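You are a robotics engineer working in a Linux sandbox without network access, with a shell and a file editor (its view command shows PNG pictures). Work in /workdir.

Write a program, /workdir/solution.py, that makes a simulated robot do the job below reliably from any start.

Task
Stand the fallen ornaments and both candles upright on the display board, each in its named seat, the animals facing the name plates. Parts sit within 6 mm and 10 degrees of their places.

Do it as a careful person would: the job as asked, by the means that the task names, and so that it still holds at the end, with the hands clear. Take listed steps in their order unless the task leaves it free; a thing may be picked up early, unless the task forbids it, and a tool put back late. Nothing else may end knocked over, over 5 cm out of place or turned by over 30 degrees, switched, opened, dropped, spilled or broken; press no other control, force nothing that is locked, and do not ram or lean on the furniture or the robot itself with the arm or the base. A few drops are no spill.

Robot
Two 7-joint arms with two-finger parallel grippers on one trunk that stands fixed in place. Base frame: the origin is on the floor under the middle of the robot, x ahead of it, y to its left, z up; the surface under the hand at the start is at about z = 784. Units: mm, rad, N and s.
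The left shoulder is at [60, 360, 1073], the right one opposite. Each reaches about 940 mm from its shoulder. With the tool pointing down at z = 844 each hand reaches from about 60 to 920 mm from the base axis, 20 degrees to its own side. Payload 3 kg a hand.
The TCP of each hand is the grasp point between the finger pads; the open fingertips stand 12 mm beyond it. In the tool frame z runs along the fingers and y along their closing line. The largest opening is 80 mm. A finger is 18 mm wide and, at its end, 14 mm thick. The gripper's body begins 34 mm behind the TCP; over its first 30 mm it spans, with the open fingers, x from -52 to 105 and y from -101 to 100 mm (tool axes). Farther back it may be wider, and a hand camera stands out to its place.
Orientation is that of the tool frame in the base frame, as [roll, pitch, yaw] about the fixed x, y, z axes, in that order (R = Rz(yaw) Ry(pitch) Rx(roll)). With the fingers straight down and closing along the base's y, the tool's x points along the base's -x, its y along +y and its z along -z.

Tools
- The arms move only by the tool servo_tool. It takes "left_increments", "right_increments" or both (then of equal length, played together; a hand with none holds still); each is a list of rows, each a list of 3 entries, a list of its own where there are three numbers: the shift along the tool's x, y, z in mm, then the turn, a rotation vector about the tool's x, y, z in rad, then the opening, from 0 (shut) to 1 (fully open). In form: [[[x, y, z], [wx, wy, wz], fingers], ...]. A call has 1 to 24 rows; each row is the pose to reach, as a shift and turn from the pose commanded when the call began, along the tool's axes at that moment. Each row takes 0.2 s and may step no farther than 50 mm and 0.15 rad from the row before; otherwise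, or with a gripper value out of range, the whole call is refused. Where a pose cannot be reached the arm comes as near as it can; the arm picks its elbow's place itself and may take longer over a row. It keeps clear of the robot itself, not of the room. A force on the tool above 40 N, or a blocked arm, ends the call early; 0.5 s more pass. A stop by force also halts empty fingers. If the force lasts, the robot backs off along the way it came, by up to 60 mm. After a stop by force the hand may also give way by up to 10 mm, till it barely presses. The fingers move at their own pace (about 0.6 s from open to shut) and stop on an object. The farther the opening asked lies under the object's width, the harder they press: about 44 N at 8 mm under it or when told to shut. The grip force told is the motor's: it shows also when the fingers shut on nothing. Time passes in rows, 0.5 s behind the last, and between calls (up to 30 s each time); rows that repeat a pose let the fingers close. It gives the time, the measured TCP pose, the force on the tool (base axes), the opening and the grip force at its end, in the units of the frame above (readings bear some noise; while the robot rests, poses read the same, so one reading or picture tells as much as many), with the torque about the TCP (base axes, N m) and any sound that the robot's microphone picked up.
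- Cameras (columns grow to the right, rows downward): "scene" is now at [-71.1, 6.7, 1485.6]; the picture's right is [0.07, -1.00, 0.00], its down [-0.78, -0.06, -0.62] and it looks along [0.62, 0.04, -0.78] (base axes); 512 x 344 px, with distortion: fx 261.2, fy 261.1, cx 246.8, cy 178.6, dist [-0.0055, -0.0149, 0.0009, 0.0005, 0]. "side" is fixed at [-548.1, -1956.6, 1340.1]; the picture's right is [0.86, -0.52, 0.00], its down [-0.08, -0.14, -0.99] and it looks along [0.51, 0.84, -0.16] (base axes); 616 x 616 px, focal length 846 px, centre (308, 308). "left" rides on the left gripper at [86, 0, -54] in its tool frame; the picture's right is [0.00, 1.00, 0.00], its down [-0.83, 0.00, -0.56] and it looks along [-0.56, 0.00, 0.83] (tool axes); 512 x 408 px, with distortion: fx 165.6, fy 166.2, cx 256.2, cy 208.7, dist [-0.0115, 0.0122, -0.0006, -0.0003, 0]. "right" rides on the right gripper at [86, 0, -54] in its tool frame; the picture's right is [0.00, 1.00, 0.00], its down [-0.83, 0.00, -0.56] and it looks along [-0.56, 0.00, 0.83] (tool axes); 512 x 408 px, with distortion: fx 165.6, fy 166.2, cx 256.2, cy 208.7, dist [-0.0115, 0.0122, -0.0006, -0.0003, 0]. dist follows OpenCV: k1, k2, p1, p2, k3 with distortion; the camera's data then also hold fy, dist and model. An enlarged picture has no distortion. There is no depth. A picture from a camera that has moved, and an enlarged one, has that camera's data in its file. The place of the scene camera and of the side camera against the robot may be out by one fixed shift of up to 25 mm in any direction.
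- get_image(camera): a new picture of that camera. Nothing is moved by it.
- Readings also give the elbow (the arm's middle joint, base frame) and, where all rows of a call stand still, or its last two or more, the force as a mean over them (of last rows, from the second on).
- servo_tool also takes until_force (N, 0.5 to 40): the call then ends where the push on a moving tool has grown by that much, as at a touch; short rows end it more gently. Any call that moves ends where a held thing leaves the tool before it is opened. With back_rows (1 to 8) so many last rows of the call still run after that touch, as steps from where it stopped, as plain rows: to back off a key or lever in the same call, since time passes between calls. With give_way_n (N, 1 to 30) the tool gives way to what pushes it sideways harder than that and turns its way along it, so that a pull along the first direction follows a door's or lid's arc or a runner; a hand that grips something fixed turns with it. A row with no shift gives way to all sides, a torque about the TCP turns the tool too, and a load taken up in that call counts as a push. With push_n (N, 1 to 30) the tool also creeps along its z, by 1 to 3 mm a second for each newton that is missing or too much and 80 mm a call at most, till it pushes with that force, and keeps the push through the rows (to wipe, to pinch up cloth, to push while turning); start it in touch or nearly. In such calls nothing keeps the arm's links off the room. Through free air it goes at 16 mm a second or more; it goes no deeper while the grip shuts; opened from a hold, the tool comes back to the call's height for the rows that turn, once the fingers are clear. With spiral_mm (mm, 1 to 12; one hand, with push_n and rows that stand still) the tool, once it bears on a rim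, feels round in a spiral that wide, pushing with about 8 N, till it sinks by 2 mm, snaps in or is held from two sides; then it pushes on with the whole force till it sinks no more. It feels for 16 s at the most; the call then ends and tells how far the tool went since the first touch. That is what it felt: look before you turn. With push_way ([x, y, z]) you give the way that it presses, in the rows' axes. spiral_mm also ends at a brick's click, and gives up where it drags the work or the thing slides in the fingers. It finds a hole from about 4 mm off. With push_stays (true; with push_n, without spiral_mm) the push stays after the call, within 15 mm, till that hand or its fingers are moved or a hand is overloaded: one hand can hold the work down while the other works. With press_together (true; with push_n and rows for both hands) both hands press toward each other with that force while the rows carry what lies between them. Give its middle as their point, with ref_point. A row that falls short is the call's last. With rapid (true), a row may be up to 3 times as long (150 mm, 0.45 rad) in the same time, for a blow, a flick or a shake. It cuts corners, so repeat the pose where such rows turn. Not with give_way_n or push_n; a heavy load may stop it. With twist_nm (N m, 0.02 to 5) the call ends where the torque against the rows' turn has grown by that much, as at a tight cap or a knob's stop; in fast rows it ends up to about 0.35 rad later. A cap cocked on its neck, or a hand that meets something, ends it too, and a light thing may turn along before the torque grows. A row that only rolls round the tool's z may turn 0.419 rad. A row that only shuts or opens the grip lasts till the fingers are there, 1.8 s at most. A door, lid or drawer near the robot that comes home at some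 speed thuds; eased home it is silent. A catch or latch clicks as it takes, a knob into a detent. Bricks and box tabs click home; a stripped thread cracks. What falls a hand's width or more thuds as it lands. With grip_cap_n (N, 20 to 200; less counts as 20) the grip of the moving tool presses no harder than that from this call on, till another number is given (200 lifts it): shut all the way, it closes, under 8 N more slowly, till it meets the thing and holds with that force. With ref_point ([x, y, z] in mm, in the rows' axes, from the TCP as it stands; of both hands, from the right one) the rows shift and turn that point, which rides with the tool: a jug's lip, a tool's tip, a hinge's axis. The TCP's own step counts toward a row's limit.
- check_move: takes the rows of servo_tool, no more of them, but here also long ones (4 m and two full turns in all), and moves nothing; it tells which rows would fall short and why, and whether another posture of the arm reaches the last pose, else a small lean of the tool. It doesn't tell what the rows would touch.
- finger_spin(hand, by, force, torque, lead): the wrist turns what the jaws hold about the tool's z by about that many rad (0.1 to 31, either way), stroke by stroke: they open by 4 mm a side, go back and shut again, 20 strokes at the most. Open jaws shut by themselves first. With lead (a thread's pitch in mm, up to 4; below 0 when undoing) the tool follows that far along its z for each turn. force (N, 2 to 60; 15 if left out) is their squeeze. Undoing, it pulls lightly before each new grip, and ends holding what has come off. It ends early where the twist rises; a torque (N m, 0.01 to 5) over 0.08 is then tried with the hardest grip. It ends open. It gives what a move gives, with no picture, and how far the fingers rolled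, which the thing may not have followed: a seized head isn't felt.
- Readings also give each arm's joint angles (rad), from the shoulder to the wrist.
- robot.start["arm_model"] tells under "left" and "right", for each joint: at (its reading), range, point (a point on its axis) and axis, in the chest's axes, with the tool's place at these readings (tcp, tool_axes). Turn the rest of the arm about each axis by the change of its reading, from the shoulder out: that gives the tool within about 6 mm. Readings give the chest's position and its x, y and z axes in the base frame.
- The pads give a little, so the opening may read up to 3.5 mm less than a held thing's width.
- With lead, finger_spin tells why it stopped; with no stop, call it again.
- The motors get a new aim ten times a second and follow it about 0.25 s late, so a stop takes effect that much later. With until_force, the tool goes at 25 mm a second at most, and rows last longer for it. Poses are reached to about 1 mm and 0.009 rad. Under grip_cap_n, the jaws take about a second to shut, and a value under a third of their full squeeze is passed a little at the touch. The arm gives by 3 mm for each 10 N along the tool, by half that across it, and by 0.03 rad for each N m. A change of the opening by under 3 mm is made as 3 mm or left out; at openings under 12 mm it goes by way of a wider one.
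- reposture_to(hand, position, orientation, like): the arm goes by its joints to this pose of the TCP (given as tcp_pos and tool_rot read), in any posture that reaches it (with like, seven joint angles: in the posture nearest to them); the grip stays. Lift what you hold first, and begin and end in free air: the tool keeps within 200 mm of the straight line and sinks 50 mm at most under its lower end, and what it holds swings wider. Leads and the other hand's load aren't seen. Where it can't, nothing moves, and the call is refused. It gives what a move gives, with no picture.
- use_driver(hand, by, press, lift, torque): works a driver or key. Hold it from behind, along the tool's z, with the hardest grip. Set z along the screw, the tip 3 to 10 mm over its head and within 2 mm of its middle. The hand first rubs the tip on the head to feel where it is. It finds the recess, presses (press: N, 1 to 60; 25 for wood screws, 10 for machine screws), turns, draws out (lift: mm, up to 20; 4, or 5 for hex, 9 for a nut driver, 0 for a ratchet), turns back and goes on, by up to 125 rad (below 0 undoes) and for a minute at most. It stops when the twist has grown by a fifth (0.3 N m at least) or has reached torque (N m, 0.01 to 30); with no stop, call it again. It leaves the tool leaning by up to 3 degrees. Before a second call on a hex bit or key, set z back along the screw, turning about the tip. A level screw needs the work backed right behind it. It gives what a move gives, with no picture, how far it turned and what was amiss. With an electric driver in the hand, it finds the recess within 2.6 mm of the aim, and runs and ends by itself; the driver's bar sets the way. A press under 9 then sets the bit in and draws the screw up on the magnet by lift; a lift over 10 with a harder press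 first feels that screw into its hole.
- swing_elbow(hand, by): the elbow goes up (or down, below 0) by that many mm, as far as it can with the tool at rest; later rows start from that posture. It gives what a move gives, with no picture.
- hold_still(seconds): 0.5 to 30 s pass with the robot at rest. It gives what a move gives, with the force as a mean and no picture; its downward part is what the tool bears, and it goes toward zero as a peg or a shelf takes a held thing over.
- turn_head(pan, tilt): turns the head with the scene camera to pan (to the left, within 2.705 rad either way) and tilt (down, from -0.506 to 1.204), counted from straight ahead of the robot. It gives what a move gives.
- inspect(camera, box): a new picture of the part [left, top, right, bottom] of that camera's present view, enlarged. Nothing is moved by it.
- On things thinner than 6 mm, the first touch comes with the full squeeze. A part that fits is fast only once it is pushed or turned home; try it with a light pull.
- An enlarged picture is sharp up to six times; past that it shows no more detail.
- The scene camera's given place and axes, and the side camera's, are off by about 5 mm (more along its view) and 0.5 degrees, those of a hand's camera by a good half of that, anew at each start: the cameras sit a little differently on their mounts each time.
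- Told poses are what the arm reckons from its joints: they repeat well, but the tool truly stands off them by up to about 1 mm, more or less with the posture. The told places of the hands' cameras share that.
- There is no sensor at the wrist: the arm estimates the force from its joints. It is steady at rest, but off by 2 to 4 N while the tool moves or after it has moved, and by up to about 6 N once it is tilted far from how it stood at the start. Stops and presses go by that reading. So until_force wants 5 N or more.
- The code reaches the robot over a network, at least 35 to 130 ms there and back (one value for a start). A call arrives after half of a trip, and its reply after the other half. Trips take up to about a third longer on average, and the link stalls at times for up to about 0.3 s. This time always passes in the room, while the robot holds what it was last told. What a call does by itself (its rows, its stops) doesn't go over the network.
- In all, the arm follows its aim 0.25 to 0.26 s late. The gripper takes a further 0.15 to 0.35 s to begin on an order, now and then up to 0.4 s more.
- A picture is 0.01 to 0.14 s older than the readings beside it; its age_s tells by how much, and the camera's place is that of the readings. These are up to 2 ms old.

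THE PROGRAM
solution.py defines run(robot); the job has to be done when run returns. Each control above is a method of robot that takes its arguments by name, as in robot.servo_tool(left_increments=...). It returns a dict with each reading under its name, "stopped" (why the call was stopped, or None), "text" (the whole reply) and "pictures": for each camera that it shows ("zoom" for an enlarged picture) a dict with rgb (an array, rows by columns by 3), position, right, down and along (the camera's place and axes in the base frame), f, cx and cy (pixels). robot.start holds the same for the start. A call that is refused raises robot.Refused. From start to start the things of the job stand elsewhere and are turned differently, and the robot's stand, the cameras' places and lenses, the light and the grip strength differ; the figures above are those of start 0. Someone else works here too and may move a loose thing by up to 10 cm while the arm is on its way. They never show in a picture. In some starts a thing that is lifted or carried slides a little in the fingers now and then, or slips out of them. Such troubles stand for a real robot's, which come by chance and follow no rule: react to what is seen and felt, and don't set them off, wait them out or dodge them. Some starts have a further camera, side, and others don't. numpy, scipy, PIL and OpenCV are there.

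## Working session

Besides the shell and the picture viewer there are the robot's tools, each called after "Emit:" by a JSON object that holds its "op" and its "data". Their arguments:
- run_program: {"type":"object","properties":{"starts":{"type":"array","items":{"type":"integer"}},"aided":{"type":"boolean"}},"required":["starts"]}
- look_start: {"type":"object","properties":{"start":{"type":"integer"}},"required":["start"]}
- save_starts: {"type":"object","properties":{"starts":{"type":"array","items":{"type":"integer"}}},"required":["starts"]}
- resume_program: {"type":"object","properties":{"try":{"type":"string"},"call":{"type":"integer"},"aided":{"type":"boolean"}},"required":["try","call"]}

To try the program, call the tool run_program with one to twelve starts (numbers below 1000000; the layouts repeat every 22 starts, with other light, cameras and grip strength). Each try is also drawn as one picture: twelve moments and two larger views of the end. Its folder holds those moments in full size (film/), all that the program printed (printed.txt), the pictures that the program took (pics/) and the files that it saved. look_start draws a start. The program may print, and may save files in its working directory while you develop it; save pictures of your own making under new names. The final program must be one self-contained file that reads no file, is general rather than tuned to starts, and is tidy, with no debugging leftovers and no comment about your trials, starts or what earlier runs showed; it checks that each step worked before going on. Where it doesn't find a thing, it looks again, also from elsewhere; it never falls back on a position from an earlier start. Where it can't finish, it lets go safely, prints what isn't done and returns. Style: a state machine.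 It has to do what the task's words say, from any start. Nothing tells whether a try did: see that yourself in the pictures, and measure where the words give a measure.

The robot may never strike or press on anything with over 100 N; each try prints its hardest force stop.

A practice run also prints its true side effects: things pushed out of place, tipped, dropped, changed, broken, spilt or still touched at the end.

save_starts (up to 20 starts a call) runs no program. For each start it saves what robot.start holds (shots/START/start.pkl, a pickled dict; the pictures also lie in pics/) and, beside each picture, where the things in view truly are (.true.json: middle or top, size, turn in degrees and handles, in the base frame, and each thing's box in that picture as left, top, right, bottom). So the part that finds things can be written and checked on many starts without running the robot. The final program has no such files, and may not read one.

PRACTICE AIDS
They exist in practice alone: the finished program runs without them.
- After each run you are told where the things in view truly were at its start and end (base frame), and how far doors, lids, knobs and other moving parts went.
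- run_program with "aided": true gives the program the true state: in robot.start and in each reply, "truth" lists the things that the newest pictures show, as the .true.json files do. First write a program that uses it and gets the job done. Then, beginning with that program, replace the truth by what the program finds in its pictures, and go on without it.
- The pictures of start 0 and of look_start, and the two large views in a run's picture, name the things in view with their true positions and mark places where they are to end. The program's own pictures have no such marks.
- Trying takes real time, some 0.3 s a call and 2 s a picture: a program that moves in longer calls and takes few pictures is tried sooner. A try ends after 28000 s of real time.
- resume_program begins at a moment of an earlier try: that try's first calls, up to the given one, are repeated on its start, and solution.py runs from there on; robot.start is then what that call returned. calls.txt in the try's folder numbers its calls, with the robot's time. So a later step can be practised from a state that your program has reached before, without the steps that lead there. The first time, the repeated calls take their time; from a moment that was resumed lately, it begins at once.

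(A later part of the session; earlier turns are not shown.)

```bash
cd /workdir; cat src/50_camera.py src/52_board.py; cat dev/offline.py; cat dev/chain.py
```

```text
# ------------------------------------------------------------------- cameras

# A tone is (brightness against the picture's median, redness, blueness), all logarithmic: mean and spread.
TABLE_TONE = np.array([0, 0.01, -0.11])
COLOURS = {
    "ochre": ((-0.3, 0.27, -0.75), (0.5, 0.08, 0.18)), "brown": ((-0.9, 0.43, -0.45), (0.4, 0.09, 0.13)),
    "gold": ((-0.1, 0.25, -0.68), (0.6, 0.12, 0.22)), "orange": ((-0.1, 0.76, -0.85), (0.5, 0.17, 0.2)),
    "green": ((-0.3, -0.42, -0.23), (0.45, 0.09, 0.09)), "slate": ((-0.35, -0.09, 0.05), (0.4, 0.045, 0.05)),
    "black": ((-1.3, -0.02, -0.02), (0.3, 0.07, 0.07)), "white": ((0.4, -0.04, -0.01), (0.45, 0.035, 0.04)),
    "grey": ((-0.4, -0.05, -0.01), (0.4, 0.035, 0.04)), "leaf": ((-0.7, -0.35, -0.6), (0.6, 0.2, 0.3)),
    "pale": ((0.5, 0.01, -0.1), (0.4, 0.06, 0.12))}
OUTWARD_MIXES = {"gold": (0, -1, 2), "pale": (0, 1, -2), "band": (1, 0, 0), "foot": (-1, -1, 0)}
SURROUNDINGS = (
    ((0, 0.01, -0.1), (0.45, 0.035, 0.045)),      # table and tray
    ((-0.2, 0.22, -0.18), (0.4, 0.08, 0.07)),     # wood
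    ((-0.4, -0.2, -0.12), (0.4, 0.06, 0.05)),     # felt
    ((0.5, 0.08, -0.32), (0.4, 0.05, 0.08)),      # name plates
    ((0, 0, -0.2), (1.5, 0.8, 0.8)))              # anything else


def camera_frame(picture):
    axes = np.array([picture["right"], picture["down"], picture["along"]]).T
    return pose(Rotation.from_matrix(axes).as_matrix(), picture["position"])


class View:
    """An undistorted picture, with the parts of the robot that stood in its way."""

    def __init__(self, camera, picture, boxes, balls):
        self.camera, self.boxes, self.balls = camera, Boxes(boxes), balls
        self.told = camera_frame(picture)
        self.focal, self.middle = picture["f"], np.array([picture["cx"], picture["cy"]]) - 0.5
        self.size = np.array(picture["rgb"].shape[1::-1])
        red, green, blue = np.log(cv2.GaussianBlur(picture["rgb"].astype(np.float32), (0, 0), 0.8) + 10).transpose(2, 0, 1)
        self.tones = np.dstack([(red + green + blue) / 3, red - green, blue - green])
        self.tints = {}

    def tint(self, colour):
        """The chance that each pixel shows this colour and not the surroundings."""
        def likelihood(mean, spread):
            return np.exp(-0.5 * (((tones - mean) / spread) ** 2).sum(2)) / np.prod(spread)

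        if colour not in self.tints:
            tones = cv2.resize(self.tones, None, fx=0.5, fy=0.5, interpolation=cv2.INTER_AREA) - self.camera.cast
            tones[..., 0] -= np.median(tones[..., 0])
            tones = np.maximum(tones, (-1.4, -0.7, -0.9))
            own = likelihood(*COLOURS[colour])
            chance = own / (own + sum(likelihood(*other) for other in SURROUNDINGS))
            self.tints[colour] = cv2.resize(chance.astype(np.float32), tuple(self.size))
        return self.tints[colour]

    @property
    def frame(self):
        return self.told @ self.camera.error

    @property
    def eye(self):
        return self.frame[:3, 3]

    @property
    def distance(self):
        """About how far off the table is in the middle of the picture."""
        return (self.eye[2] - TABLE_HEIGHT - 20) / max(-self.frame[2, 2], 0.4)

    def pixels(self, points):
        seen = apply(inverse(self.frame), points.reshape(-1, 3))
        pixels = seen[:, :2] / np.maximum(seen[:, 2:], 1e-3) * self.focal + self.middle
        return pixels.reshape(points.shape[:-1] + (2,))

    def inside(self, points):
        pixels = self.pixels(points)
        return ((pixels > 1) & (pixels < self.size - 2)).all(-1)

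    def sample(self, image, points):
        """The image's values at a grid of points (rows, columns, 3)."""
        pixels = np.clip(self.pixels(points), -9, 9999).astype(np.float32)
        return cv2.remap(image, pixels[..., 0], pixels[..., 1], cv2.INTER_LINEAR, borderMode=cv2.BORDER_REPLICATE)

    def sees(self, points, screens=()):
        """Which points are in the picture and hidden neither by the robot nor by the given balls."""
        flat, eye = points.reshape(-1, 3), self.eye
        hidden = screened(eye, flat, np.vstack([self.balls, *screens])) | self.boxes.cut(eye, flat, 1.5)
        return (self.inside(flat) & ~hidden).reshape(points.shape[:-1])

    def edges(self, points, normals, reach, mixes):
        """How far along each normal the nearest clear edge lies, and how clear it is (0 to 1).

        Only a rise of a point's mix of the tones counts; where the mix is all zero, any change does.
        """
        pixel = np.linalg.norm(points - self.eye, axis=1).mean() / self.focal
        step = max(0.2, pixel / 2)
        count = math.ceil(reach / step) + 4
        offsets = np.arange(-count, count + 1) * step
        rays = points[:, None] + normals[:, None] * offsets[:, None]
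        slopes = ndimage.gaussian_filter1d(self.sample(self.tones, rays), 2, axis=1, order=1) * 5
        strength = np.where(mixes.any(1)[:, None], np.maximum(np.einsum("nsk,nk->ns", slopes, mixes), 0),
                            np.linalg.norm(slopes * (1, 2.5, 2), axis=2))
        best = (strength * np.exp(-0.5 * (offsets / reach) ** 2))[:, 4:-4].argmax(1) + 4
        before, peak, after = (strength[np.arange(len(points)), best + k] for k in (-1, 0, 1))
        found = offsets[best] + step * np.clip(0.5 * (before - after) / np.minimum(before - 2 * peak + after, -1e-9), -1, 1)
        usable = self.inside(rays[:, [0, -1]]).all(1) & (np.abs(found) < reach)
        return found, np.minimum(peak / 0.15, 1) * usable


class Camera:
    """The head's camera or a hand's, with the error of its mount as far as that is known."""

    def __init__(self, cell, name):
        self.cell, self.name, self.hand = cell, name, cell.hands.get(name)
        self.error, self.cast, self.anchor = np.eye(4), np.zeros(3), None
        self.adopt(cell.robot.start["pictures"][name])

    def adopt(self, picture):
        self.mount = inverse(self.hand.tool) @ camera_frame(picture) if self.hand else camera_frame(picture)
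        self.focal, self.middle = picture["f"], np.array([picture["cx"], picture["cy"]])
        self.size = np.array(picture["rgb"].shape[1::-1])

    @property
    def frame(self):
        return (self.hand.tool @ self.mount if self.hand else self.mount) @ self.error

    def look(self, balls=None):
        """An enlarged picture of the given balls, or the whole picture."""
        low, high = np.zeros(2), self.size
        if balls is not None:
            balls = move_balls(inverse(self.frame), np.array(balls, float).reshape(-1, 4))
            rim = (balls[:, None, :3] + balls[:, None, 3:] * np.vstack([np.eye(3), -np.eye(3)])).reshape(-1, 3)
            pixels = np.clip(rim[:, :2] / np.maximum(rim[:, 2:], 5) * self.focal + self.middle, 0, self.size)
            half = self.size * max(1 / 12, (np.ptp(pixels, axis=0) / self.size).max() / 2)
            middle = np.clip((pixels.min(0) + pixels.max(0)) / 2, half, self.size - half)
            low, high = middle - half, middle + half
        reply = self.cell.call("inspect", camera=self.name, box=[int(round(edge)) for edge in (*low, *high)])
        boxes, balls = [], []
        for hand in self.cell.hands.values():
            gripper = Gripper.at(hand.width)
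            boxes += (gripper.in_view if hand is self.hand else gripper.boxes).moved(hand.tool)
            balls += hand.solid(gripper=False)[1]
        return View(self, reply["pictures"]["zoom"], boxes, np.vstack(balls))


def sensitivity(frame, points, normals):
    """How far each point moves along its normal for a small twist in the given frame."""
    normals = normals @ frame[:3, :3]
    return np.hstack([normals, np.cross(apply(inverse(frame), points), normals)])


def robust(offsets, clearness, reach, worth):
    """Weights for the edges of one picture, which together count as so many independent ones."""
    weights = clearness / (1 + (offsets / (0.35 * reach)) ** 2)
    return np.sqrt(weights * min(1.0, worth / max(weights.sum(), 1e-9)))


# --------------------------------------------------------- finding the board

WOOD_RISES, LIGHT_FALLS = np.array([0, 2.0, 0]), np.array([-0.6, 0, 0])


def border(centre, half, is_round=False):
    """Points on the border of a rectangle or circle of the board, with their outward normals."""
    if is_round:
        angles = np.arange(40) * math.pi / 20
        normals = np.column_stack([np.cos(angles), np.sin(angles), 0 * angles])
        return centre + normals * half[0], normals
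    sides = [(normal, along * t) for normal, along in ((X, Y), (-X, Y), (Y, X), (-Y, X)) for t in np.linspace(-0.84, 0.84, 11)]
    normals, spread = np.array(sides).transpose(1, 0, 2)
    return centre + (normals + spread) * (*half, 0), normals


def board_edges(board, eye, seats=SEATS):
    """Borders of the name plates and of the felt that shows in the seats: points, normals and kinds of edge."""
    points, normals, kinds = [], [], []
    for seat in seats:
        rim, outward = border(seat.centre, seat.half, seat.round)
        wall_shows = ((apply(inverse(board), eye) - rim) * outward).sum(1) < 0
        plate, around = border(np.array([PLATE_X, seat.centre[1], PLATE_Z]), PLATE_HALF)
        points += [rim - np.outer(wall_shows, Z * FELT_DEPTH), plate]
        normals += [outward, around]
        kinds += [WOOD_RISES] * len(rim) + [LIGHT_FALLS] * len(plate)
    points, normals = apply(board, np.vstack(points)), np.vstack(normals) @ board[:3, :3].T
    return points, unit(np.cross(np.cross(Z, normals), eye - points)), np.array(kinds)


def match_board(view, near, reach, yaws, cell_size, screens=()):
    """The board's frame where its drawing fits the picture best, and the correlation there."""
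    def grid(half):
        x, y = np.meshgrid(*[np.arange(-n, n + 1) * cell_size for n in (half // cell_size)], indexing="ij")
        return np.dstack([x, y, 0 * x])

    drawn = grid(BOARD_HALF + 14)
    drawing = np.zeros(drawn.shape[:2] + (2,), np.float32)
    drawing[(np.abs(drawn[..., :2]) < BOARD_HALF).all(2)] = (0.4, 0.2)
    for seat in SEATS:
        offset = (drawn - seat.centre)[..., :2] / seat.half
        drawing[np.linalg.norm(offset, 2 if seat.round else np.inf, axis=2) < 1] = (-0.2, 0)
        drawing[(np.abs(drawn[..., :2] - (PLATE_X, seat.centre[1])) < PLATE_HALF).all(2)] = (0.1, 0.35)
    ground, best = grid(BOARD_HALF + 14 + reach), (-1, None)
    for yaw in yaws:
        frame = near @ pose(turn(Z, yaw))
        points = apply(frame, ground.reshape(-1, 3)).reshape(ground.shape)
        seen = (view.sees(points, screens) if screens else view.inside(points)).astype(np.float32)
        tones = view.sample(view.tones, points)
        tones = np.dstack([tones[..., 1], -tones[..., 2] - 0.1]) * seen[..., None]
        product, energy, drawn_energy = (cv2.matchTemplate(a, b, cv2.TM_CCORR) for a, b in (
            (tones, drawing), ((tones ** 2).sum(2), np.ones_like(drawing[..., 0])), (seen, (drawing ** 2).sum(2))))
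        scores = product / np.sqrt(np.abs(energy * drawn_energy) + 0.01 * (drawing ** 2).sum() ** 2)
        row, column = np.unravel_index(scores.argmax(), scores.shape)
        if scores.max() > best[0]:
            best = scores.max(), frame @ pose(None, ground[row, column] - drawn[0, 0])
    return best[1], best[0]


def calibrate(board, views, board_play, camera_play, screens=()):
    """Fits the board's frame and the cameras' errors to the edges in all views.

    A play says how far (mm, then rad) each is expected to be off. Returns the board and the share of edges met.
    """
    cameras = list(dict.fromkeys(view.camera for view in views))
    before = [camera.error for camera in cameras]
    plays = np.concatenate([board_play] + [camera_play] * len(cameras) + [(0.6,) * 3 + (0.0003,) * 3] * len(views))
    first, change = board, np.zeros(len(plays))
    for reach in (8, 5, 3, 2, 2, 1.5):
        rows, wanted, met = [np.diag(1 / plays)], [-change / plays], []
        for number, view in enumerate(views):
            points, normals, kinds = board_edges(board, view.eye)
            seen = view.sees(points, screens)
            if seen.sum() < 12:
                continue
            points, normals = points[seen], normals[seen]
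            offsets, clearness = view.edges(points, normals, reach, kinds[seen])
            row = np.zeros((len(points), len(plays)))
            row[:, :6] = sensitivity(board, points, normals)
            own = 6 * (1 + len(cameras) + number)
            for column in (6 + 6 * cameras.index(view.camera), own):
                row[:, column:column + 6] = -sensitivity(view.frame, points, normals)
            offsets -= row[:, own:own + 6] @ change[own:own + 6]
            weights = robust(offsets, clearness, reach, 80) / 0.3
            rows.append(row * weights[:, None])
            wanted.append(offsets * weights)
            met.append((clearness > 0.5) & (np.abs(offsets) < 1))
        change += np.linalg.lstsq(np.vstack(rows), np.concatenate(wanted), rcond=None)[0]
        board = first @ twist(change[:6])
        for camera, error, part in zip(cameras, before, change[6:].reshape(-1, 6)):
            camera.error = error @ twist(part)
    return board, np.concatenate(met).mean() if met else 0.0
import pickle,sys,time,json,glob
sys.path.insert(0,'/workdir/tools')
from grid import grid
np.set_printoptions(precision=2,suppress=True,linewidth=200)
class OffCam:
    def __init__(s,name): s.cell=None; s.name=name; s.error=np.eye(4); s.cast=np.zeros(3); s.anchor=None; s.hand=name in HANDS
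def old_views(run,cams):
    out=[]
    for p in pickle.load(open(f'/workdir/runs/{run}/shots.pkl','rb')):
        if p['cam'] not in cams: continue
        boxes=[]
        for h,T,w in (('left',p['TL'],p['wl']),('right',p['TR'],p['wr'])): boxes+=(Gripper.at(w).in_view if h==p['cam'] else Gripper.at(w).boxes).moved(T)
        v=View(cams[p['cam']],p,boxes,np.vstack([move_balls(T,WRIST_BALLS) for T in (p['TL'],p['TR'])])); v.tag=p['tag']; v.rgb=p['rgb']; out.append(v)
    return out
def draw(v,pts,size=320,zoom=True,cols=None):
    uv=v.pixels(pts)
    if not len(uv): return np.zeros((size,size,3),np.uint8)
    c=(uv.min(0)+uv.max(0))/2; k=size/(np.ptp(uv,axis=0).max()*1.3)
    if not zoom: c=v.size/2; k=size/v.size.max()
    M=np.array([[k,0,size/2-k*c[0]],[0,k,size/2-k*c[1]]])
    im=cv2.warpAffine(v.rgb[:,:,::-1].copy(),M,(size,size),flags=cv2.INTER_CUBIC); im=cv2.convertScaleAbs(im,alpha=110/max(im.mean(),50))
    for i,u in enumerate(uv@M[:,:2].T+M[:,2]): cv2.circle(im,tuple((u*8).astype(int)),5,(255,0,255) if cols is None or cols[i] else (0,255,0),-1,cv2.LINE_AA,3)
    return im
def six(T): return np.r_[T[:3,3],Rotation.from_matrix(T[:3,:3]).as_euler('xyz',degrees=True)]
def load_rec(run,final=True):
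    d=pickle.load(open(sorted(glob.glob(f'/workdir/runs/{run}*/rec.pkl'),key=len)[0],'rb')); cams={n:OffCam(n) for n in('left','right','scene')}
    for n,c in cams.items(): c.error=d['errors'][n]; c.cast=d['casts'][n]
    d['cams']=cams; cc=Cell.__new__(Cell); cc.board=cc.room=d['board']
    for c in cams.values(): c.cell=cc
    def view(i):
        r=d['views'][i]; p=dict(r['picture']); p['rgb']=cv2.imdecode(p['jpg'],1)
        v=View(cams[r['cam']],p,[b for n,h in r['hands'].items() for b in (Gripper.at(h[1]).in_view if n==r['cam'] else Gripper.at(h[1]).boxes).moved(h[0])],r['balls']); v.rgb=p['rgb']; v.tag=r['tag']; v.rec=r; v.number=i; v.told=r.get('anchor',np.eye(4))@v.told; return v
    d['view']=view; d['tags']=[(r['cam'],r['tag']) for r in d['views']]
    d['of']=lambda tag,hand: [view(i) for i,(c,t) in enumerate(d['tags']) if t==tag and (c!='scene')==hand]
    return d
def known(d,i,name=None,k=0):
    r=d['views'][i]; P=[p for n,p in r['things'] if n==name]; return P[k]
def screens_of(d,i,name,k=0):
    r=d['views'][i]; skip=[j for j,(n,p) in enumerate(r['things']) if n==name][k]
    return [move_balls(p,SHAPES[n].balls) for j,(n,p) in enumerate(r['things']) if j!=skip and p is not None]
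def show(v,shape,frame,size=280,screens=()):
    p=shape.outline(frame,v.eye)[0]; return draw(v,p,size,cols=v.sees(p,screens))
def true_of(d,name):
    out={}
    for r in d['views']:
        for t in r['truth'] or ():
            if name in t['name'] and 'small' not in t['name'] and 'snuffer' not in t['name']: out[tuple(np.round(np.array(t['centre'])/30))]=t
    return list(out.values())
def cell_at(d,i,n=0):
    c=Cell(FakeRobot(n)); r=d['views'][i]; c.board=c.room=d['board']; c.freshener=r['freshener']
    for t,(_,p),s in zip(c.things,r['things'],r['seats']): t.pose=p; t.seat=None if s is None else SEATS[s]
    for h in c.hands.values(): c.robot.set(h.name,h.arm.outline(h.home[None])[0][0],h.home)
    c.readings.update(c.robot.r); return c
# chains held fits over recorded runs; args: name run...
name=sys.argv[1]; sh=SHAPES[name]; KEY={'spray':'spray','candle':'gold candle','flowers':'flower pot'}.get(name,name)
MID={'flowers':np.array([-50.2,-40.3,163.5])}.get(name,sh.centre); E=[]; VERB='-v' in sys.argv
for run in [a for a in sys.argv[2:] if a[0]!='-']:
    d=load_rec(run); V=d['views']; idx=[i for i,r in enumerate(V) if r.get('fitted',(0,))[0]==name][::2]; last=None; out=[]
    for i in idx:
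        c=cell_at(d,i); vs=[d['view'](i),d['view'](i+1)]; h=V[i+1]['cam']; tool,w=V[i]['hands'][h][:2]; rec=inverse(tool)@V[i]['hands'][h][4]
        if last is None or departs(rec,last,0.05,0.05): own=rec; new='*'
        else: new=' '
        last=inverse(tool)@V[i]['fitted'][1]; bel=tool@own
        for v in vs: v.camera.cell=c
        tr=[t for t in V[i+1]['truth'] or () if KEY in t['name']]; scr=c.screens(); t=time.time()
        f=HELD(sh,bel,tool,w,vs,scr); own=inverse(tool)@f
        if not tr: continue
        tr=min(tr,key=lambda t:np.linalg.norm(t['centre']-f[:3,3])); off=np.array([518,round((c.board[1,3]-5)/10)*10+5,801])-c.board[:3,3]
        mid=apply(f,MID) if name=='flowers' else apply(f,sh.centre)
        e=mid+off-tr['centre']; et=math.acos(min(1,f[2,2]))/DEG-tr['tilt']; E.append((*e,et)); out.append((np.linalg.norm(e[:2]),abs(et)))
        if VERB: print(run[2:],i,new,h[0],w,np.array([agreement(sh,f,v,scr) for v in vs]),'mv',six(inverse(tool)@f@inverse(bel)@tool).round(1),'err',e.round(1),'tilt',round(et+tr['tilt']),tr['tilt'],'yaw',round(math.atan2(f[1,0],f[0,0])/DEG),tr['yaw'],f'{time.time()-t:.1f}s')
    if out: print(run,len(out),'xy',np.mean(out,0)[0].round(1),np.max(out,0)[0].round(1),'tilt',np.mean(out,0)[1].round(1),np.max(out,0)[1].round(1)); sys.stdout.flush()
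E=np.array(E); print('ALL',len(E),'mean',E.mean(0),'rms',np.sqrt((E**2).mean(0)),'med',np.median(np.abs(E),0))
```

```bash
cd /workdir; cat dev/trace.py dev/record.py; cat dev/view.py; grep -n "^def \|^class \|^[A-Z_, ]* = " src/10_geometry.py src/36_room.py src/64_survey.py | cut -c1-170
```

```text
# ---- development tracing
NAMES={'spray':'spray','candle':'gold candle','flowers':'flower pot'}
def truth_of(c,name,near):
    T=[x for x in c.readings.get('truth') or () if NAMES.get(name,name) in x['name']]
    return min(T,key=lambda x:np.linalg.norm(x['centre']-near)) if T else None
def vs_truth(c,name,frame):
    if frame is None: return None
    ce=apply(frame,SHAPES[name].centre); x=truth_of(c,name,ce)
    return x and f"err{(ce-x['centre']).round(1)} tilt {math.degrees(math.acos(min(1,frame[2,2]))):.0f}/{x['tilt']} yaw {math.degrees(math.atan2(frame[1,0],frame[0,0])):.0f}/{x['yaw']}"
CALLS=[0]; T0=time.time()
_call=Cell.call
def _c(s,control,**a):
    CALLS[0]+=1; r=_call(s,control,**a)
    if r['stopped']: 
        h=a.get('hand') or ('left' if 'left_increments' in a else 'right')
        log('      stop',CALLS[0],control,h,r['stopped'][:70],np.array(r[h+'_tcp_pos']),np.array(r[h+'_contact_force']))
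    snd=[l for l in r['text'].split('\n') if 'sound' in l.lower() or 'heard' in l.lower()]
    if snd: log('      SOUND',CALLS[0],snd)
    return r
Cell.call=_c
def wrap_state(name):
    f=getattr(Job,name)
    @functools.wraps(f)
    def g(s):
        TAG[0]=name+' '+(s.thing.name if s.thing else ''); t=time.process_time()
        log(f"{name} {s.thing.name if s.thing else ''} call {CALLS[0]} view {len(REC)} t {s.cell.readings['time_s']:.0f} real {time.time()-T0:.0f}")
        try: r=f(s)
        except Trouble as e: log('   TROUBLE',e); raise
        if name in('choose','route') and s.reach and r.__name__ in('pick','place','pass_on'):
            q=s.reach; g_=q.grasp or (q.takes and q.takes.grasp)
            log('   plan',s.thing.name,q.hand.name,q.purpose or r.__name__,f'cost {q.cost:.1f}',six(q.goal).round(),g_ and f'at {g_.tool[:3,3].round()} lean {g_.lean:.0f} w {g_.width:.0f}')
        if name=='survey':
            log('   '+'; '.join(f"{t.name} {'SEAT' if t.seat else None if t.pose is None else t.centre.round()}" for t in s.cell.things))
        if name=='verify' and STOP_AFTER and s.thing.name==STOP_AFTER: return None
        return r
    setattr(Job,name,g)
for n in 'align survey choose pick shift lift route pass_on place verify abandon recover finish'.split(): wrap_state(n)
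_locate=locate
def locate(cell,thing,views):
    old=thing.pose; _locate(cell,thing,views)
    log('   locate',thing.name,[v.number for v in views],np.array([agreement(thing.shape,thing.pose,v,cell.screens(thing)) for v in views]),'moved',np.array(difference(old,thing.pose,thing.shape.centre)),vs_truth(cell,thing.name,thing.pose))
_ml=measure_load
def measure_load(hand,*h):
    old=hand.load_pose; t=time.process_time(); v=_ml(hand,*h); d=inverse(hand.tool)@hand.load_pose@inverse(old)@hand.tool
    log('   load',hand.load.name,[x.number for x in v],np.array([agreement(hand.load.shape,hand.load_pose,x,hand.cell.screens()) for x in v]),'moved',six(d).round(1),vs_truth(hand.cell,hand.load.name,hand.load_pose),f'w {hand.width} {time.process_time()-t:.1f}s')
    for x in v: REC[x.number]['fitted']=(hand.load.name,hand.load_pose)
    return v
_grip=grip
def grip(hand,thing,grasp,frame):
    log('   grip off',six(inverse(frame@grasp.tool)@hand.tool).round(1),'force',hand.reading('contact_force'))
    _grip(hand,thing,grasp,frame); log('   grip',hand.width,round(grasp.width,1),hand.reading('gripper_force'),hand.reading('contact_force'))
_lower=lower
def lower(hand,goal):
    r=_lower(hand,goal); log('   lower',round(r,1),six(inverse(goal)@hand.tool).round(1),hand.reading('contact_force')); return r
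_cal=calibrate
def calibrate(board,views,bp,cp,screens=()):
    b,m=_cal(board,views,bp,cp,screens)
    if len(views)>1 or (bp is SLIDING_PLAY and m<.55): log('   board',[v.number for v in views],six(inverse(board)@b),round(m,2))
    return b,m
_an=anchored
def anchored(camera,view,shape,frame):
    e=view.told; v=_an(camera,view,shape,frame); REC[v.number]['anchor']=v.told@inverse(e); return v
_si=sits_in
def sits_in(cell,seat,frame):
    r=_si(cell,seat,frame); log('   sits',r,six(inverse(nearest(seat.poses(cell.board),frame))@frame).round(1),vs_truth(cell,seat.name,frame)); return r
_pw=plan_watch
def plan_watch(holder,goal):
    t=time.process_time(); r=_pw(holder,goal)
    log('   watch',r and (round(r.cost,1),(apply(r.goal,holder.cell.cameras[r.hand.name].mount[:3,3])-goal[:3,3]).round()),f'{time.process_time()-t:.1f}s'); return r
_hop=Hand.hop
def hop(s,a,b,tool=None):
    try: r=_hop(s,a,b,tool)
    except Trouble as e:
        if not getattr(e,'told',0):
            e.told=1; o=s.cell.obstacles(s); g=lambda q:s.gap(np.array([q]),o,s.width,s.load_balls())[0].round()
            log('      HOPFAIL',s.name,a,b,s.joints,g(a),g(b),g(s.joints),'other',s.other.joints)
        raise
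    if not r: log('      hop astray',s.name,b,s.joints)
    return r
Hand.hop=hop
_bs=board_stays
def board_stays(cell,view):
    b=cell.board; r=_bs(cell,view)
    if not r: log('   BOARD MOVED',six(inverse(b)@cell.board))
    return r
STOP_AFTER=None
def run(robot):
    j=Job(robot)
    try: j.run()
    finally: dump(j.cell); log('end',CALLS[0],len(REC),j.cell.readings['time_s'],time.time()-T0,time.process_time())

import pickle,time
np.set_printoptions(precision=2,suppress=True,linewidth=200)
def six(T): return np.r_[T[:3,3],Rotation.from_matrix(T[:3,:3]).as_euler('xyz',degrees=True)]
REC=[]; TAG=['']; LOG=open('log.txt','w')
def log(*a): print(*a,file=LOG,flush=True)
_vi=View.__init__
def _vinit(s,camera,picture,boxes,balls):
    _vi(s,camera,picture,boxes,balls); c=camera.cell; s.number=len(REC)
    REC.append(dict(picture={**{k:picture[k] for k in('position','right','down','along','f','cx','cy')},'jpg':cv2.imencode('.jpg',picture['rgb'],[cv2.IMWRITE_JPEG_QUALITY,97,cv2.IMWRITE_JPEG_SAMPLING_FACTOR,cv2.IMWRITE_JPEG_SAMPLING_FACTOR_444])[1]},cam=camera.name,boxes=boxes,balls=balls,tag=TAG[0],
      truth=c.readings.get('truth'),error=camera.error.copy(),cast=camera.cast.copy(),board=c.board,time=c.readings['time_s'],
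      things=[(t.name,t.pose) for t in c.things],seats=[t.seat and SEATS.index(t.seat) for t in c.things],freshener=c.freshener,hands={n:(h.tool,h.width,h.joints,h.load and h.load.name,h.load and h.load_pose) for n,h in c.hands.items()}))
View.__init__=_vinit
def dump(c):
    pickle.dump(dict(views=REC,board=c.room,errors={n:k.error for n,k in c.cameras.items()},casts={n:k.cast for n,k in c.cameras.items()},
       start={k:v for k,v in c.robot.start.items() if k!='pictures'}),open('rec.pkl','wb'))
d=load_rec(sys.argv[1]); ims=[]
for a in sys.argv[2:]:
    i=int(a.split(':')[0]); v=d['view'](i); r=v.rec
    if 'fitted' in r: name,f=r['fitted']
    else:
        name=a.split(':')[1] if ':' in a else r['tag'].split()[-1]
        P=[p for n,p in d['views'][min(i+1,len(d['views'])-1)]['things'] if n==name and p is not None]
        f=min(P,key=lambda p:np.linalg.norm(v.pixels(p[None,:3,3])-v.size/2)) if P else None
    im=v.rgb[:,:,::-1].copy(); im=cv2.convertScaleAbs(im,alpha=120/max(im.mean(),50)); k=400/im.shape[1]; im=cv2.resize(im,(400,int(im.shape[0]*k)),interpolation=cv2.INTER_AREA)
    if f is not None:
        p=SHAPES[name].outline(f,v.eye)[0]; s=v.sees(p,[move_balls(f,SHAPES[name].foliage)])
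        for u,q in zip(v.pixels(p)*k,s): cv2.circle(im,tuple(np.clip(u*8,-9999,9999).astype(int)),5,(255,0,255) if q else (0,255,0),-1,cv2.LINE_AA,3)
    cv2.putText(im,f"{i} {r['cam']} {r['tag']}",(3,14),0,.45,(0,255,255),1); ims.append(np.pad(im,((0,320-im.shape[0]),(0,0),(0,0))))
while len(ims)%4: ims.append(ims[0]*0)
cv2.imwrite('/workdir/viz/m.png',np.vstack([np.hstack(ims[i:i+4]) for i in range(0,len(ims),4)]))
src/10_geometry.py:13:class Trouble(Exception):
src/10_geometry.py:17:class Refusal(Trouble):
src/10_geometry.py:23:DEG = math.pi / 180
src/10_geometry.py:24:X, Y, Z = np.eye(3)
src/10_geometry.py:25:HANDS = ("left", "right")
src/10_geometry.py:26:NOTHING = np.array([(0, 0, -1e4, 0)])       # one ball (x, y, z, radius) far from everything
src/10_geometry.py:29:def unit(v):
src/10_geometry.py:34:def turn(axis, degrees):
src/10_geometry.py:38:def rotvec(matrix):
src/10_geometry.py:42:def euler(matrix):
src/10_geometry.py:49:def pose(rotation=None, position=(0, 0, 0)):
src/10_geometry.py:57:def inverse(frame):
src/10_geometry.py:61:def apply(frames, points):
src/10_geometry.py:68:def shifted(frame, shift):
src/10_geometry.py:73:def backed(tool, distance):
src/10_geometry.py:78:def twist(change):
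src/10_geometry.py:83:def difference(a, b, at=(0, 0, 0)):
src/10_geometry.py:89:def departs(a, b, distance, angle, at=(0, 0, 0)):
src/10_geometry.py:93:def nearest(frames, frame):
src/10_geometry.py:97:def tool_pose(position, approach, closing):
src/10_geometry.py:103:def looking(eye, target):
src/10_geometry.py:109:def hanging(position, yaw=0, lean=0):
src/10_geometry.py:114:class Boxes:
src/10_geometry.py:151:def move_balls(frames, balls):
src/10_geometry.py:156:def screened(eye, points, balls):
src/10_geometry.py:163:def ball_gaps(moving, fixed):
src/36_room.py:7:TABLE_HEIGHT = 784.0
src/36_room.py:8:BOARD_HALF = np.array([65.0, 340.0])
src/36_room.py:9:BOARD_THICKNESS = 17.0
src/36_room.py:10:POCKET_DEPTH, FELT_DEPTH = 6.0, 3.2
src/36_room.py:11:PLATE_X, PLATE_Z, PLATE_HALF = -51.8, 1.0, np.array([9.5, 34.6])
src/36_room.py:12:SEAT_X = 11.1
src/36_room.py:13:TABLE_TOP = (((-340, -380), (417, 385)), ((-340, 0), (-20, 520)))
src/36_room.py:14:FURNITURE = (
src/36_room.py:22:BOARD_BOX = ((*-BOARD_HALF, -BOARD_THICKNESS), (*BOARD_HALF, 0))
src/36_room.py:23:BEHIND_BOARD = ((70, -480, -20), (417, 385, 205))
src/36_room.py:24:FRESHENER = Shape.strung(np.array([0, 0, 20, 46]), np.array([0, 0, 185, 46]))
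src/36_room.py:25:ROBOT_STAND = ((-400, -500, 0), (170, 500, 742))                              # in the base frame
src/36_room.py:28:class Seat:
src/36_room.py:39:SEATS = [Seat("spray", 291.1, 38.9, 38.9), Seat("panda", 207.7, 54.9, 36.4), Seat("rhino", 124.3, 57.9, 39.4),
src/36_room.py:44:ORDER = ("panda", "rhino", "lion", "spray", "candle", "candle", "tiger", "flowers")
src/64_survey.py:5:BOARD_PLAY = (30, 30, 3, 0.0002, 0.0002, 0.05)
src/64_survey.py:6:NEARBY_PLAY = (2, 2, 0.5, 0.0002, 0.0002, 0.003)
src/64_survey.py:7:SLIDING_PLAY = (8, 8, 0.01, 0.00001, 0.00001, 0.02)
src/64_survey.py:8:FIXED = (0.01,) * 3 + (0.00001,) * 3
src/64_survey.py:11:def spot_board(cell):
src/64_survey.py:28:def board_balls(board, ys, radius):
src/64_survey.py:32:def measure_cast(view, board):
src/64_survey.py:40:def board_views(hand):
src/64_survey.py:60:def close_views(camera, board):
src/64_survey.py:64:def align_cameras(cell):
src/64_survey.py:84:def board_stays(cell, view):
```

```bash
cd /workdir; python3 - <<'E'
import json,glob
f=sorted(glob.glob('shots/0/**/*.true.json',recursive=True))[0]
d=json.load(open(f))
T=d if isinstance(d,list) else d.get('things',d)
for t in T:
    if 'candle' in t['name'] or 'spray' in t['name']: print(t)
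E
cat > /tmp/e1.py <<'E'
from sub import *
sub('src/35_shapes.py','[("gold", ROUND, [(21.5, 0, 2.5, 2.5), (24.7, 0, 61.2, 0.5)])]','[("gold", ROUND, [(19.65, 0, 4.6, 4.6), (24.8, 0, 62.4, 0.5)])]')
sub('src/35_shapes.py','discs=((0, 15.3, -1), (61.7, 23.4, 1))','discs=((0, 15.0, -1), (62.9, 22.4, 1))')
sub('src/54_finder.py','''HELD_PLAY = np.array([4, 1.5, 4, 0.08, 0.15, 0.08])
''','''HELD_PLAY = np.array([4, 1.5, 4, 0.08, 0.15, 0.08])
SQUARED_PLAY = np.array([4, 1.5, 4, 0.004, 0.15, 0.004])
SNUG_PLAY = np.array([1.2, 1.2, 1.2, 0.004, 0.012, 0.004])
''')
between('src/54_finder.py','def fit_held(','    def slipped(','''def fit_held(shape, believed, pads, views, screens, squared):
    """The pose of a held thing in two views, from the side and along the fingers. A far slide needs better proof.

    A squared thing lies flat on both pads, so that it can only slide along them.
    """
    def tried(guess, reaches=NEAR_SEARCH, play=SQUARED_PLAY if squared else HELD_PLAY, bonus=0.0):
        frame = fit(shape, guess, views, play, screens, reaches, pads)
        score = np.average([agreement(shape, frame, view, screens) for view in views], weights=(1 if shape.leafy else 2, 1))
        return score + bonus - np.dot(difference(believed, frame, gripped), (0.003, 0.0015)), frame

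''')
sub('src/54_finder.py','''tried(believed, WIDE_SEARCH)]
    if best()[0] < GOOD and''','''tried(believed, WIDE_SEARCH)]
    if squared:
        found.append(tried(believed, NEAR_SEARCH[2:], SNUG_PLAY, 0.08))
    if best()[0] < GOOD and''')
sub('src/80_skills.py','''    frame = fit_held(hand.load.shape, hand.load_pose, backed(hand.tool, -PAD_MIDDLE), views, hand.cell.screens())
''','''    squared = shape.folds > 1 and not shape.leafy and hand.width < hand.grasp.width + 1.5
    frame = fit_held(shape, hand.load_pose, backed(hand.tool, -PAD_MIDDLE), views, hand.cell.screens(), squared)
''')
sub('src/80_skills.py','''    views = [zoom_on(camera, hand.load.shape, hand.load_pose) for camera in (helper,''','''    shape = hand.load.shape
    views = [zoom_on(camera, shape, hand.load_pose) for camera in (helper,''')
E
cat tools/sub.py; PYTHONPATH=tools python3 /tmp/e1.py; sed -n '/^def fit_held/,$p' src/54_finder.py; grep -h "   grip [0-9]" runs/029_*/log.txt | awk '{print $2,$3,$4}' | sort -k2 -n | tr '\n' ';'
```

```text
{'name': 'room spray bottle', 'centre': [678.0, 117.0, 806.0], 'size': [36.0, 36.0, 108.0], 'yaw': -84.0, 'tilt': 90, 'foot_top_z': [788.0, 824.0], 'box': [52, 255, 87, 280]}
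{'name': 'gold candle', 'centre': [834.0, 128.0, 809.0], 'size': [51.0, 51.0, 62.0], 'yaw': -79.0, 'tilt': 89, 'foot_top_z': [780.0, 837.0]}
{'name': 'gold candle', 'centre': [795.0, -38.0, 815.0], 'size': [51.0, 51.0, 62.0], 'yaw': -87.0, 'tilt': 0, 'foot_top_z': [784.0, 846.0], 'box': [27, 282, 65, 307]}
{'name': 'candle snuffer', 'centre': [537.0, 608.0, 802.0], 'size': [204.0, 27.0, 36.0], 'yaw': -88.0, 'tilt': 0, 'foot_top_z': [784.0, 820.0], 'box': [186, 230, 255, 243]}
def sub(f,a,b,n=1):
    f='/workdir/'+f; s=open(f).read(); assert s.count(a)>=1,(f,a); open(f,'w').write(s.replace(a,b) if n==0 else s.replace(a,b,n))
def between(f,a,b,new):
    f='/workdir/'+f; s=open(f).read(); i=s.index(a); j=s.index(b,i) if b else len(s); open(f,'w').write(s[:i]+new+s[j:])
def fit_held(shape, believed, pads, views, screens, squared):
    """The pose of a held thing in two views, from the side and along the fingers. A far slide needs better proof.

    A squared thing lies flat on both pads, so that it can only slide along them.
    """
    def tried(guess, reaches=NEAR_SEARCH, play=SQUARED_PLAY if squared else HELD_PLAY, bonus=0.0):
        frame = fit(shape, guess, views, play, screens, reaches, pads)
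        score = np.average([agreement(shape, frame, view, screens) for view in views], weights=(1 if shape.leafy else 2, 1))
        return score + bonus - np.dot(difference(believed, frame, gripped), (0.003, 0.0015)), frame

    def slipped(across, along, swing):
        return pads @ pose(turn(Y, swing), (across, 0, along)) @ inverse(pads) @ believed

    def best():
        return max(found, key=lambda one: one[0])

    gripped = apply(inverse(believed), pads[:3, 3])
    found = [(0.33, believed), tried(believed), tried(believed, WIDE_SEARCH)]
    if squared:
        found.append(tried(believed, NEAR_SEARCH[2:], SNUG_PLAY, 0.08))
    if best()[0] < GOOD and abs(unit(views[0].eye - pads[:3, 3]) @ pads[:3, 1]) > 0.3:
        frames = [slipped(0, 0, swing) for swing in range(-40, 41, 8)]
        found += [tried(guess) for guess in best_matches(views[0], shape, frames, gripped, pads[:3, 1], screens, 3)]
    if best()[0] < (GOOD if shape.leafy else DOUBTFUL):
        found += [tried(slipped(*slip), (8, *NEAR_SEARCH)) for slip in itertools.product((0, 8, -8), (0, 6, -6), (0, 9, -9))]
        found.append(tried(best()[1]))
    return best()[1]
24.9 26.6 41.7;25.2 26.6 35.7;31.0 28.2 24.0;31.2 28.2 23.7;30.9 28.3 31.5;31.0 28.3 27.1;26.3 28.5 41.9;28.8 29.4 36.2;29.3 29.4 25.8;29.4 29.4 27.5;29.4 29.4 39.5;29.7 29.4 32.6;30.0 29.4 33.0;27.0 30.1 38.4;28.0 30.1 41.8;28.4 30.1 26.4;29.2 30.1 35.6;29.8 30.2 23.4;32.5 32.2 26.2;32.7 32.2 31.8;32.9 32.2 23.8;33.3 32.2 33.4;33.2 34.7 38.8;34.6 35.2 33.1;34.6 35.2 33.2;34.6 35.2 33.2;34.6 35.2 33.2;34.6 35.2 39.1;34.6 35.2 39.3;34.7 35.2 41.9;34.7 35.2 42.0;34.7 35.2 42.3;34.8 35.2 23.8;34.8 35.2 31.6;34.9 35.2 35.9;34.9 35.2 35.9;34.9 35.2 36.1;35.0 35.2 23.9;35.0 35.2 26.8;35.0 35.2 27.2;35.0 35.2 33.1;35.0 35.2 33.2;35.1 35.2 25.9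;35.1 35.2 26.0;35.1 35.2 31.6;34.7 35.4 42.0;34.8 35.4 32.3;34.8 35.4 38.7;35.0 35.4 23.6;35.0 35.4 27.2;35.1 35.4 26.2;38.1 38.8 31.8;38.2 38.8 24.1;38.2 38.8 35.7;38.3 38.8 33.2;38.4 38.8 26.7;38.4 38.8 38.8;38.4 38.8 41.9;38.6 38.8 25.4;47.3 48.5 24.4;47.4 48.5 27.0;47.7 48.5 38.7;47.8 48.5 25.6;47.9 48.5 33.0;47.9 48.5 36.0;48.0 48.5 32.2;49.5 49.2 32.9;48.2 49.5 42.1;49.6 49.6 42.2;49.6 49.8 39.3;49.7 49.8 36.2;49.8 49.8 23.7;49.8 49.8 32.3;49.9 49.8 26.9;50.2 49.8 32.7;50.2 49.8 33.4;50.4 49.8 24.0;50.4 49.8 32.0;50.4 49.8 35.8;50.4 49.8 36.0;50.4 49.8 41.9;50.5 49.8 24.4;50.5 49.8 26.3;50.5 49.8 27.0;50.5 49.8 27.1;50.5 49.8 27.1;50.5 49.8 27.8;50.5 49.8 33.2;50.5 49.8 39.0;50.7 49.8 31.9;50.7 49.8 42.0;51.5 49.8 31.9;50.7 50.4 38.9;51.0 50.4 25.9;50.5 51.8 32.7;50.8 51.8 36.1;52.2 53.2 39.0;52.4 53.2 26.8;52.4 53.2 41.2;52.5 53.2 32.2;52.6 53.2 24.2;52.8 53.2 25.8;54.5 56.4 38.8;54.6 56.4 31.3;54.6 56.4 42.2;54.7 56.4 23.9;54.7 56.4 36.5;54.8 56.4 25.6;54.8 56.4 33.1;54.9 56.4 26.9;57.6 57.7 36.1;57.8 57.7 24.3;58.4 57.7 33.0;57.4 57.9 38.8;57.8 57.9 33.0;58.0 57.9 26.4;58.0 57.9 41.6;53.1 59.8 26.3;63.7 62.9 36.0;65.9 66.0 24.1;52.2 67.6 32.1;69.3 71.1 32.5;69.3 71.1 38.7;69.4 71.1 42.0;69.6 71.1 25.9;69.8 71.1 26.6;69.8 71.1 36.1;69.9 71.1 24.2;69.9 71.1 32.0;70.1 72.2 39.1;70.3 72.2 41.6;70.5 72.2 23.9;70.5 72.2 32.1;70.6 72.2 33.4;70.6 72.2 33.4;70.6 72.2 36.1;70.6 72.2 41.3;70.7 72.2 27.0;70.7 72.2 39.0;70.8 72.2 25.7;70.8 72.2 26.4;70.8 72.2 31.9;70.9 72.2 24.0;70.9 72.2 24.0;70.9 72.2 24.0;71.0 72.2 27.2;
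```

```bash
cd /workdir; cat > /tmp/e2.py <<'E'
from sub import *
sub('src/35_shapes.py','(24.8, 0, 62.4, 0.5)','(24.8, 0, 62.0, 0.5)')
sub('src/35_shapes.py','(62.9, 22.4, 1)','(62.5, 22.4, 1)')
E
PYTHONPATH=tools python3 /tmp/e2.py
cat > /tmp/en.py <<'E'
sh=SHAPES['candle']; rows=[]
def stats(v,f,scr):
    own=apply(inverse(f),v.eye)
    for z,r,facing in sh.discs:
        c=unit(own-Z*z)[2]*facing
        if c>0.2:
            ring=np.vstack([sh.ring((q,0,z,0),ROUND,24)[:,:3] for q in (17.5,19,20.5)]); mid=np.vstack([sh.ring((q,0,z,0),ROUND,24)[:,:3] for q in (6,9,12)])
            near=ring[:,:2]@own[:2]>0
            ring,mid=apply(f,ring),apply(f,mid); s=v.sees(ring,scr); m=v.sees(mid,scr)
            if s.sum()<15 or m.sum()<15: return None
            tr=v.sample(v.tones,ring[None])[0]; tm=np.median(v.sample(v.tones,mid[None])[0][m],0); mix=np.array([0,-1,2.])
            g=v.sample(v.tint('gold'),ring[None])[0]
            return facing,c,np.linalg.norm(own)/v.focal,(tm-np.median(tr[s],0))@mix,(tm-np.median(tr[s&near],0))@mix if (s&near).sum()>8 else np.nan,(tm-np.median(tr[s&~near],0))@mix if (s&~near).sum()>8 else np.nan,g[s].mean(),(tm-v.camera.cast)@mix
for run in sys.argv[1:]:
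    d=load_rec(run); V=d['views']
    for i,r in enumerate(V):
        if not r['tag'].endswith('candle'): continue
        if 'fitted' in r: f=r['fitted'][1]
        else:
            P=[p for n,p in V[min(i+2,len(V)-1)]['things'] if n=='candle' and p is not None]
            if not P: continue
            v=d['view'](i); f=min(P,key=lambda p:np.linalg.norm(v.pixels(p[None,:3,3])-v.size/2))
        v=d['view'](i); v.camera.cell=cell_at(d,i)
        a=agreement(sh,f,v)
        s=stats(v,f,[])
        if s and a>0.55: rows.append(s); print(run[4:],i,r['cam'],round(a,2),np.array(s))
E
tools/run.sh /tmp/en.py 029_start1 029_start2 029_start3 029_start4 029_start5 029_start6 029_start8 029_start13 > /tmp/en.txt; wc -l /tmp/en.txt; python3 - <<'E'
import numpy as np,re
np.set_printoptions(precision=2,suppress=True,linewidth=200)
R=[];N=[]
for l in open('/tmp/en.txt'):
    N.append(l.split('[')[0]); R.append([float(x) for x in l.split('[')[1].strip(']\n').split()])
R=np.array(R)
for fa in (1,-1):
  for lo,hi in ((.2,.35),(.35,.5),(.5,.7),(.7,1)):
    s=(R[:,0]==fa)&(R[:,1]>=lo)&(R[:,1]<hi)
    if s.sum(): print(fa,lo,s.sum(),*[np.nanpercentile(R[s,k],(0,5,50,95,100)) for k in (3,4,5,6)])
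for n,r in zip(N,R):
    if (r[0]==1 and r[3]>0.4) or (r[0]==-1 and r[3]<0.6): print(n,r)
E
```

```text
125 /tmp/en.txt
1 0.2 28 [-0.2  -0.15  0.08  1.19  1.27] [-0.54 -0.49 -0.34  1.56  1.82] [-0.1   0.02  0.26  0.96  1.02] [0.04 0.18 0.33 0.6  0.63]
1 0.35 32 [0.08 0.09 0.3  0.46 0.6 ] [-0.44 -0.4  -0.2   0.13  0.42] [0.19 0.21 0.46 0.55 0.65] [0.17 0.18 0.26 0.31 0.34]
1 0.5 11 [0.07 0.08 0.14 0.4  0.48] [-0.12 -0.11  0.    0.06  0.07] [0.3  0.3  0.54 0.57 0.58] [0.   0.   0.05 0.14 0.19]
1 0.7 46 [0.03 0.04 0.08 0.21 0.98] [-0.02 -0.02  0.    0.08  1.1 ] [0.09 0.13 0.33 0.61 0.88] [0.   0.   0.01 0.09 0.36]
-1 0.2 3 [0.3  0.31 0.36 0.7  0.74] [0.52 0.53 0.58 0.78 0.8 ] [0.2  0.21 0.3  0.62 0.66] [0.81 0.81 0.82 0.92 0.93]
-1 0.7 2 [2.2  2.2  2.21 2.22 2.22] [2.2  2.2  2.22 2.24 2.24] [2.21 2.21 2.21 2.21 2.21] [0.98 0.98 0.98 0.98 0.98]
start1 112 left 0.58  [-1.    0.3   0.91  0.3   0.58  0.2   0.81 -0.89]
start1 113 left 0.7  [-1.    0.3   0.49  0.36  0.52  0.3   0.82 -0.86]
start2 140 right 0.63  [1.   0.23 0.49 1.12 1.39 0.98 0.55 0.07]
start2 142 right 0.69  [1.   0.23 0.49 1.27 1.65 1.02 0.63 0.07]
start2 144 right 0.68  [1.   0.28 0.5  1.23 1.82 0.93 0.62 0.07]
start2 147 scene 0.67  [1.   0.73 2.44 0.98 1.1  0.88 0.36 0.  ]
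start2 155 scene 0.69  [ 1.    0.73  2.44  0.87  1.03  0.67  0.36 -0.07]
start3 168 right 0.73  [ 1.    0.44  0.53  0.43 -0.08  0.5   0.24 -0.43]
start3 170 right 0.67  [ 1.    0.45  0.55  0.42 -0.04  0.48  0.26 -0.43]
start3 172 right 0.62  [ 1.    0.45  0.54  0.47 -0.03  0.52  0.25 -0.4 ]
start4 122 right 0.71  [ 1.    0.46  0.53  0.45 -0.02  0.51  0.25 -0.43]
start4 124 right 0.7  [ 1.    0.46  0.55  0.45  0.03  0.49  0.26 -0.43]
start4 126 right 0.64  [ 1.    0.47  0.54  0.44  0.04  0.49  0.27 -0.44]
start5 113 left 0.75  [ 1.    0.56  0.53  0.48  0.07  0.54  0.19 -0.3 ]
start6 146 left 0.55  [ 1.    0.49  0.43  0.6   0.42  0.65  0.27 -0.26]
start8 215 left 0.78  [ 1.    0.41  0.53  0.45  0.25  0.48  0.25 -0.44]
```

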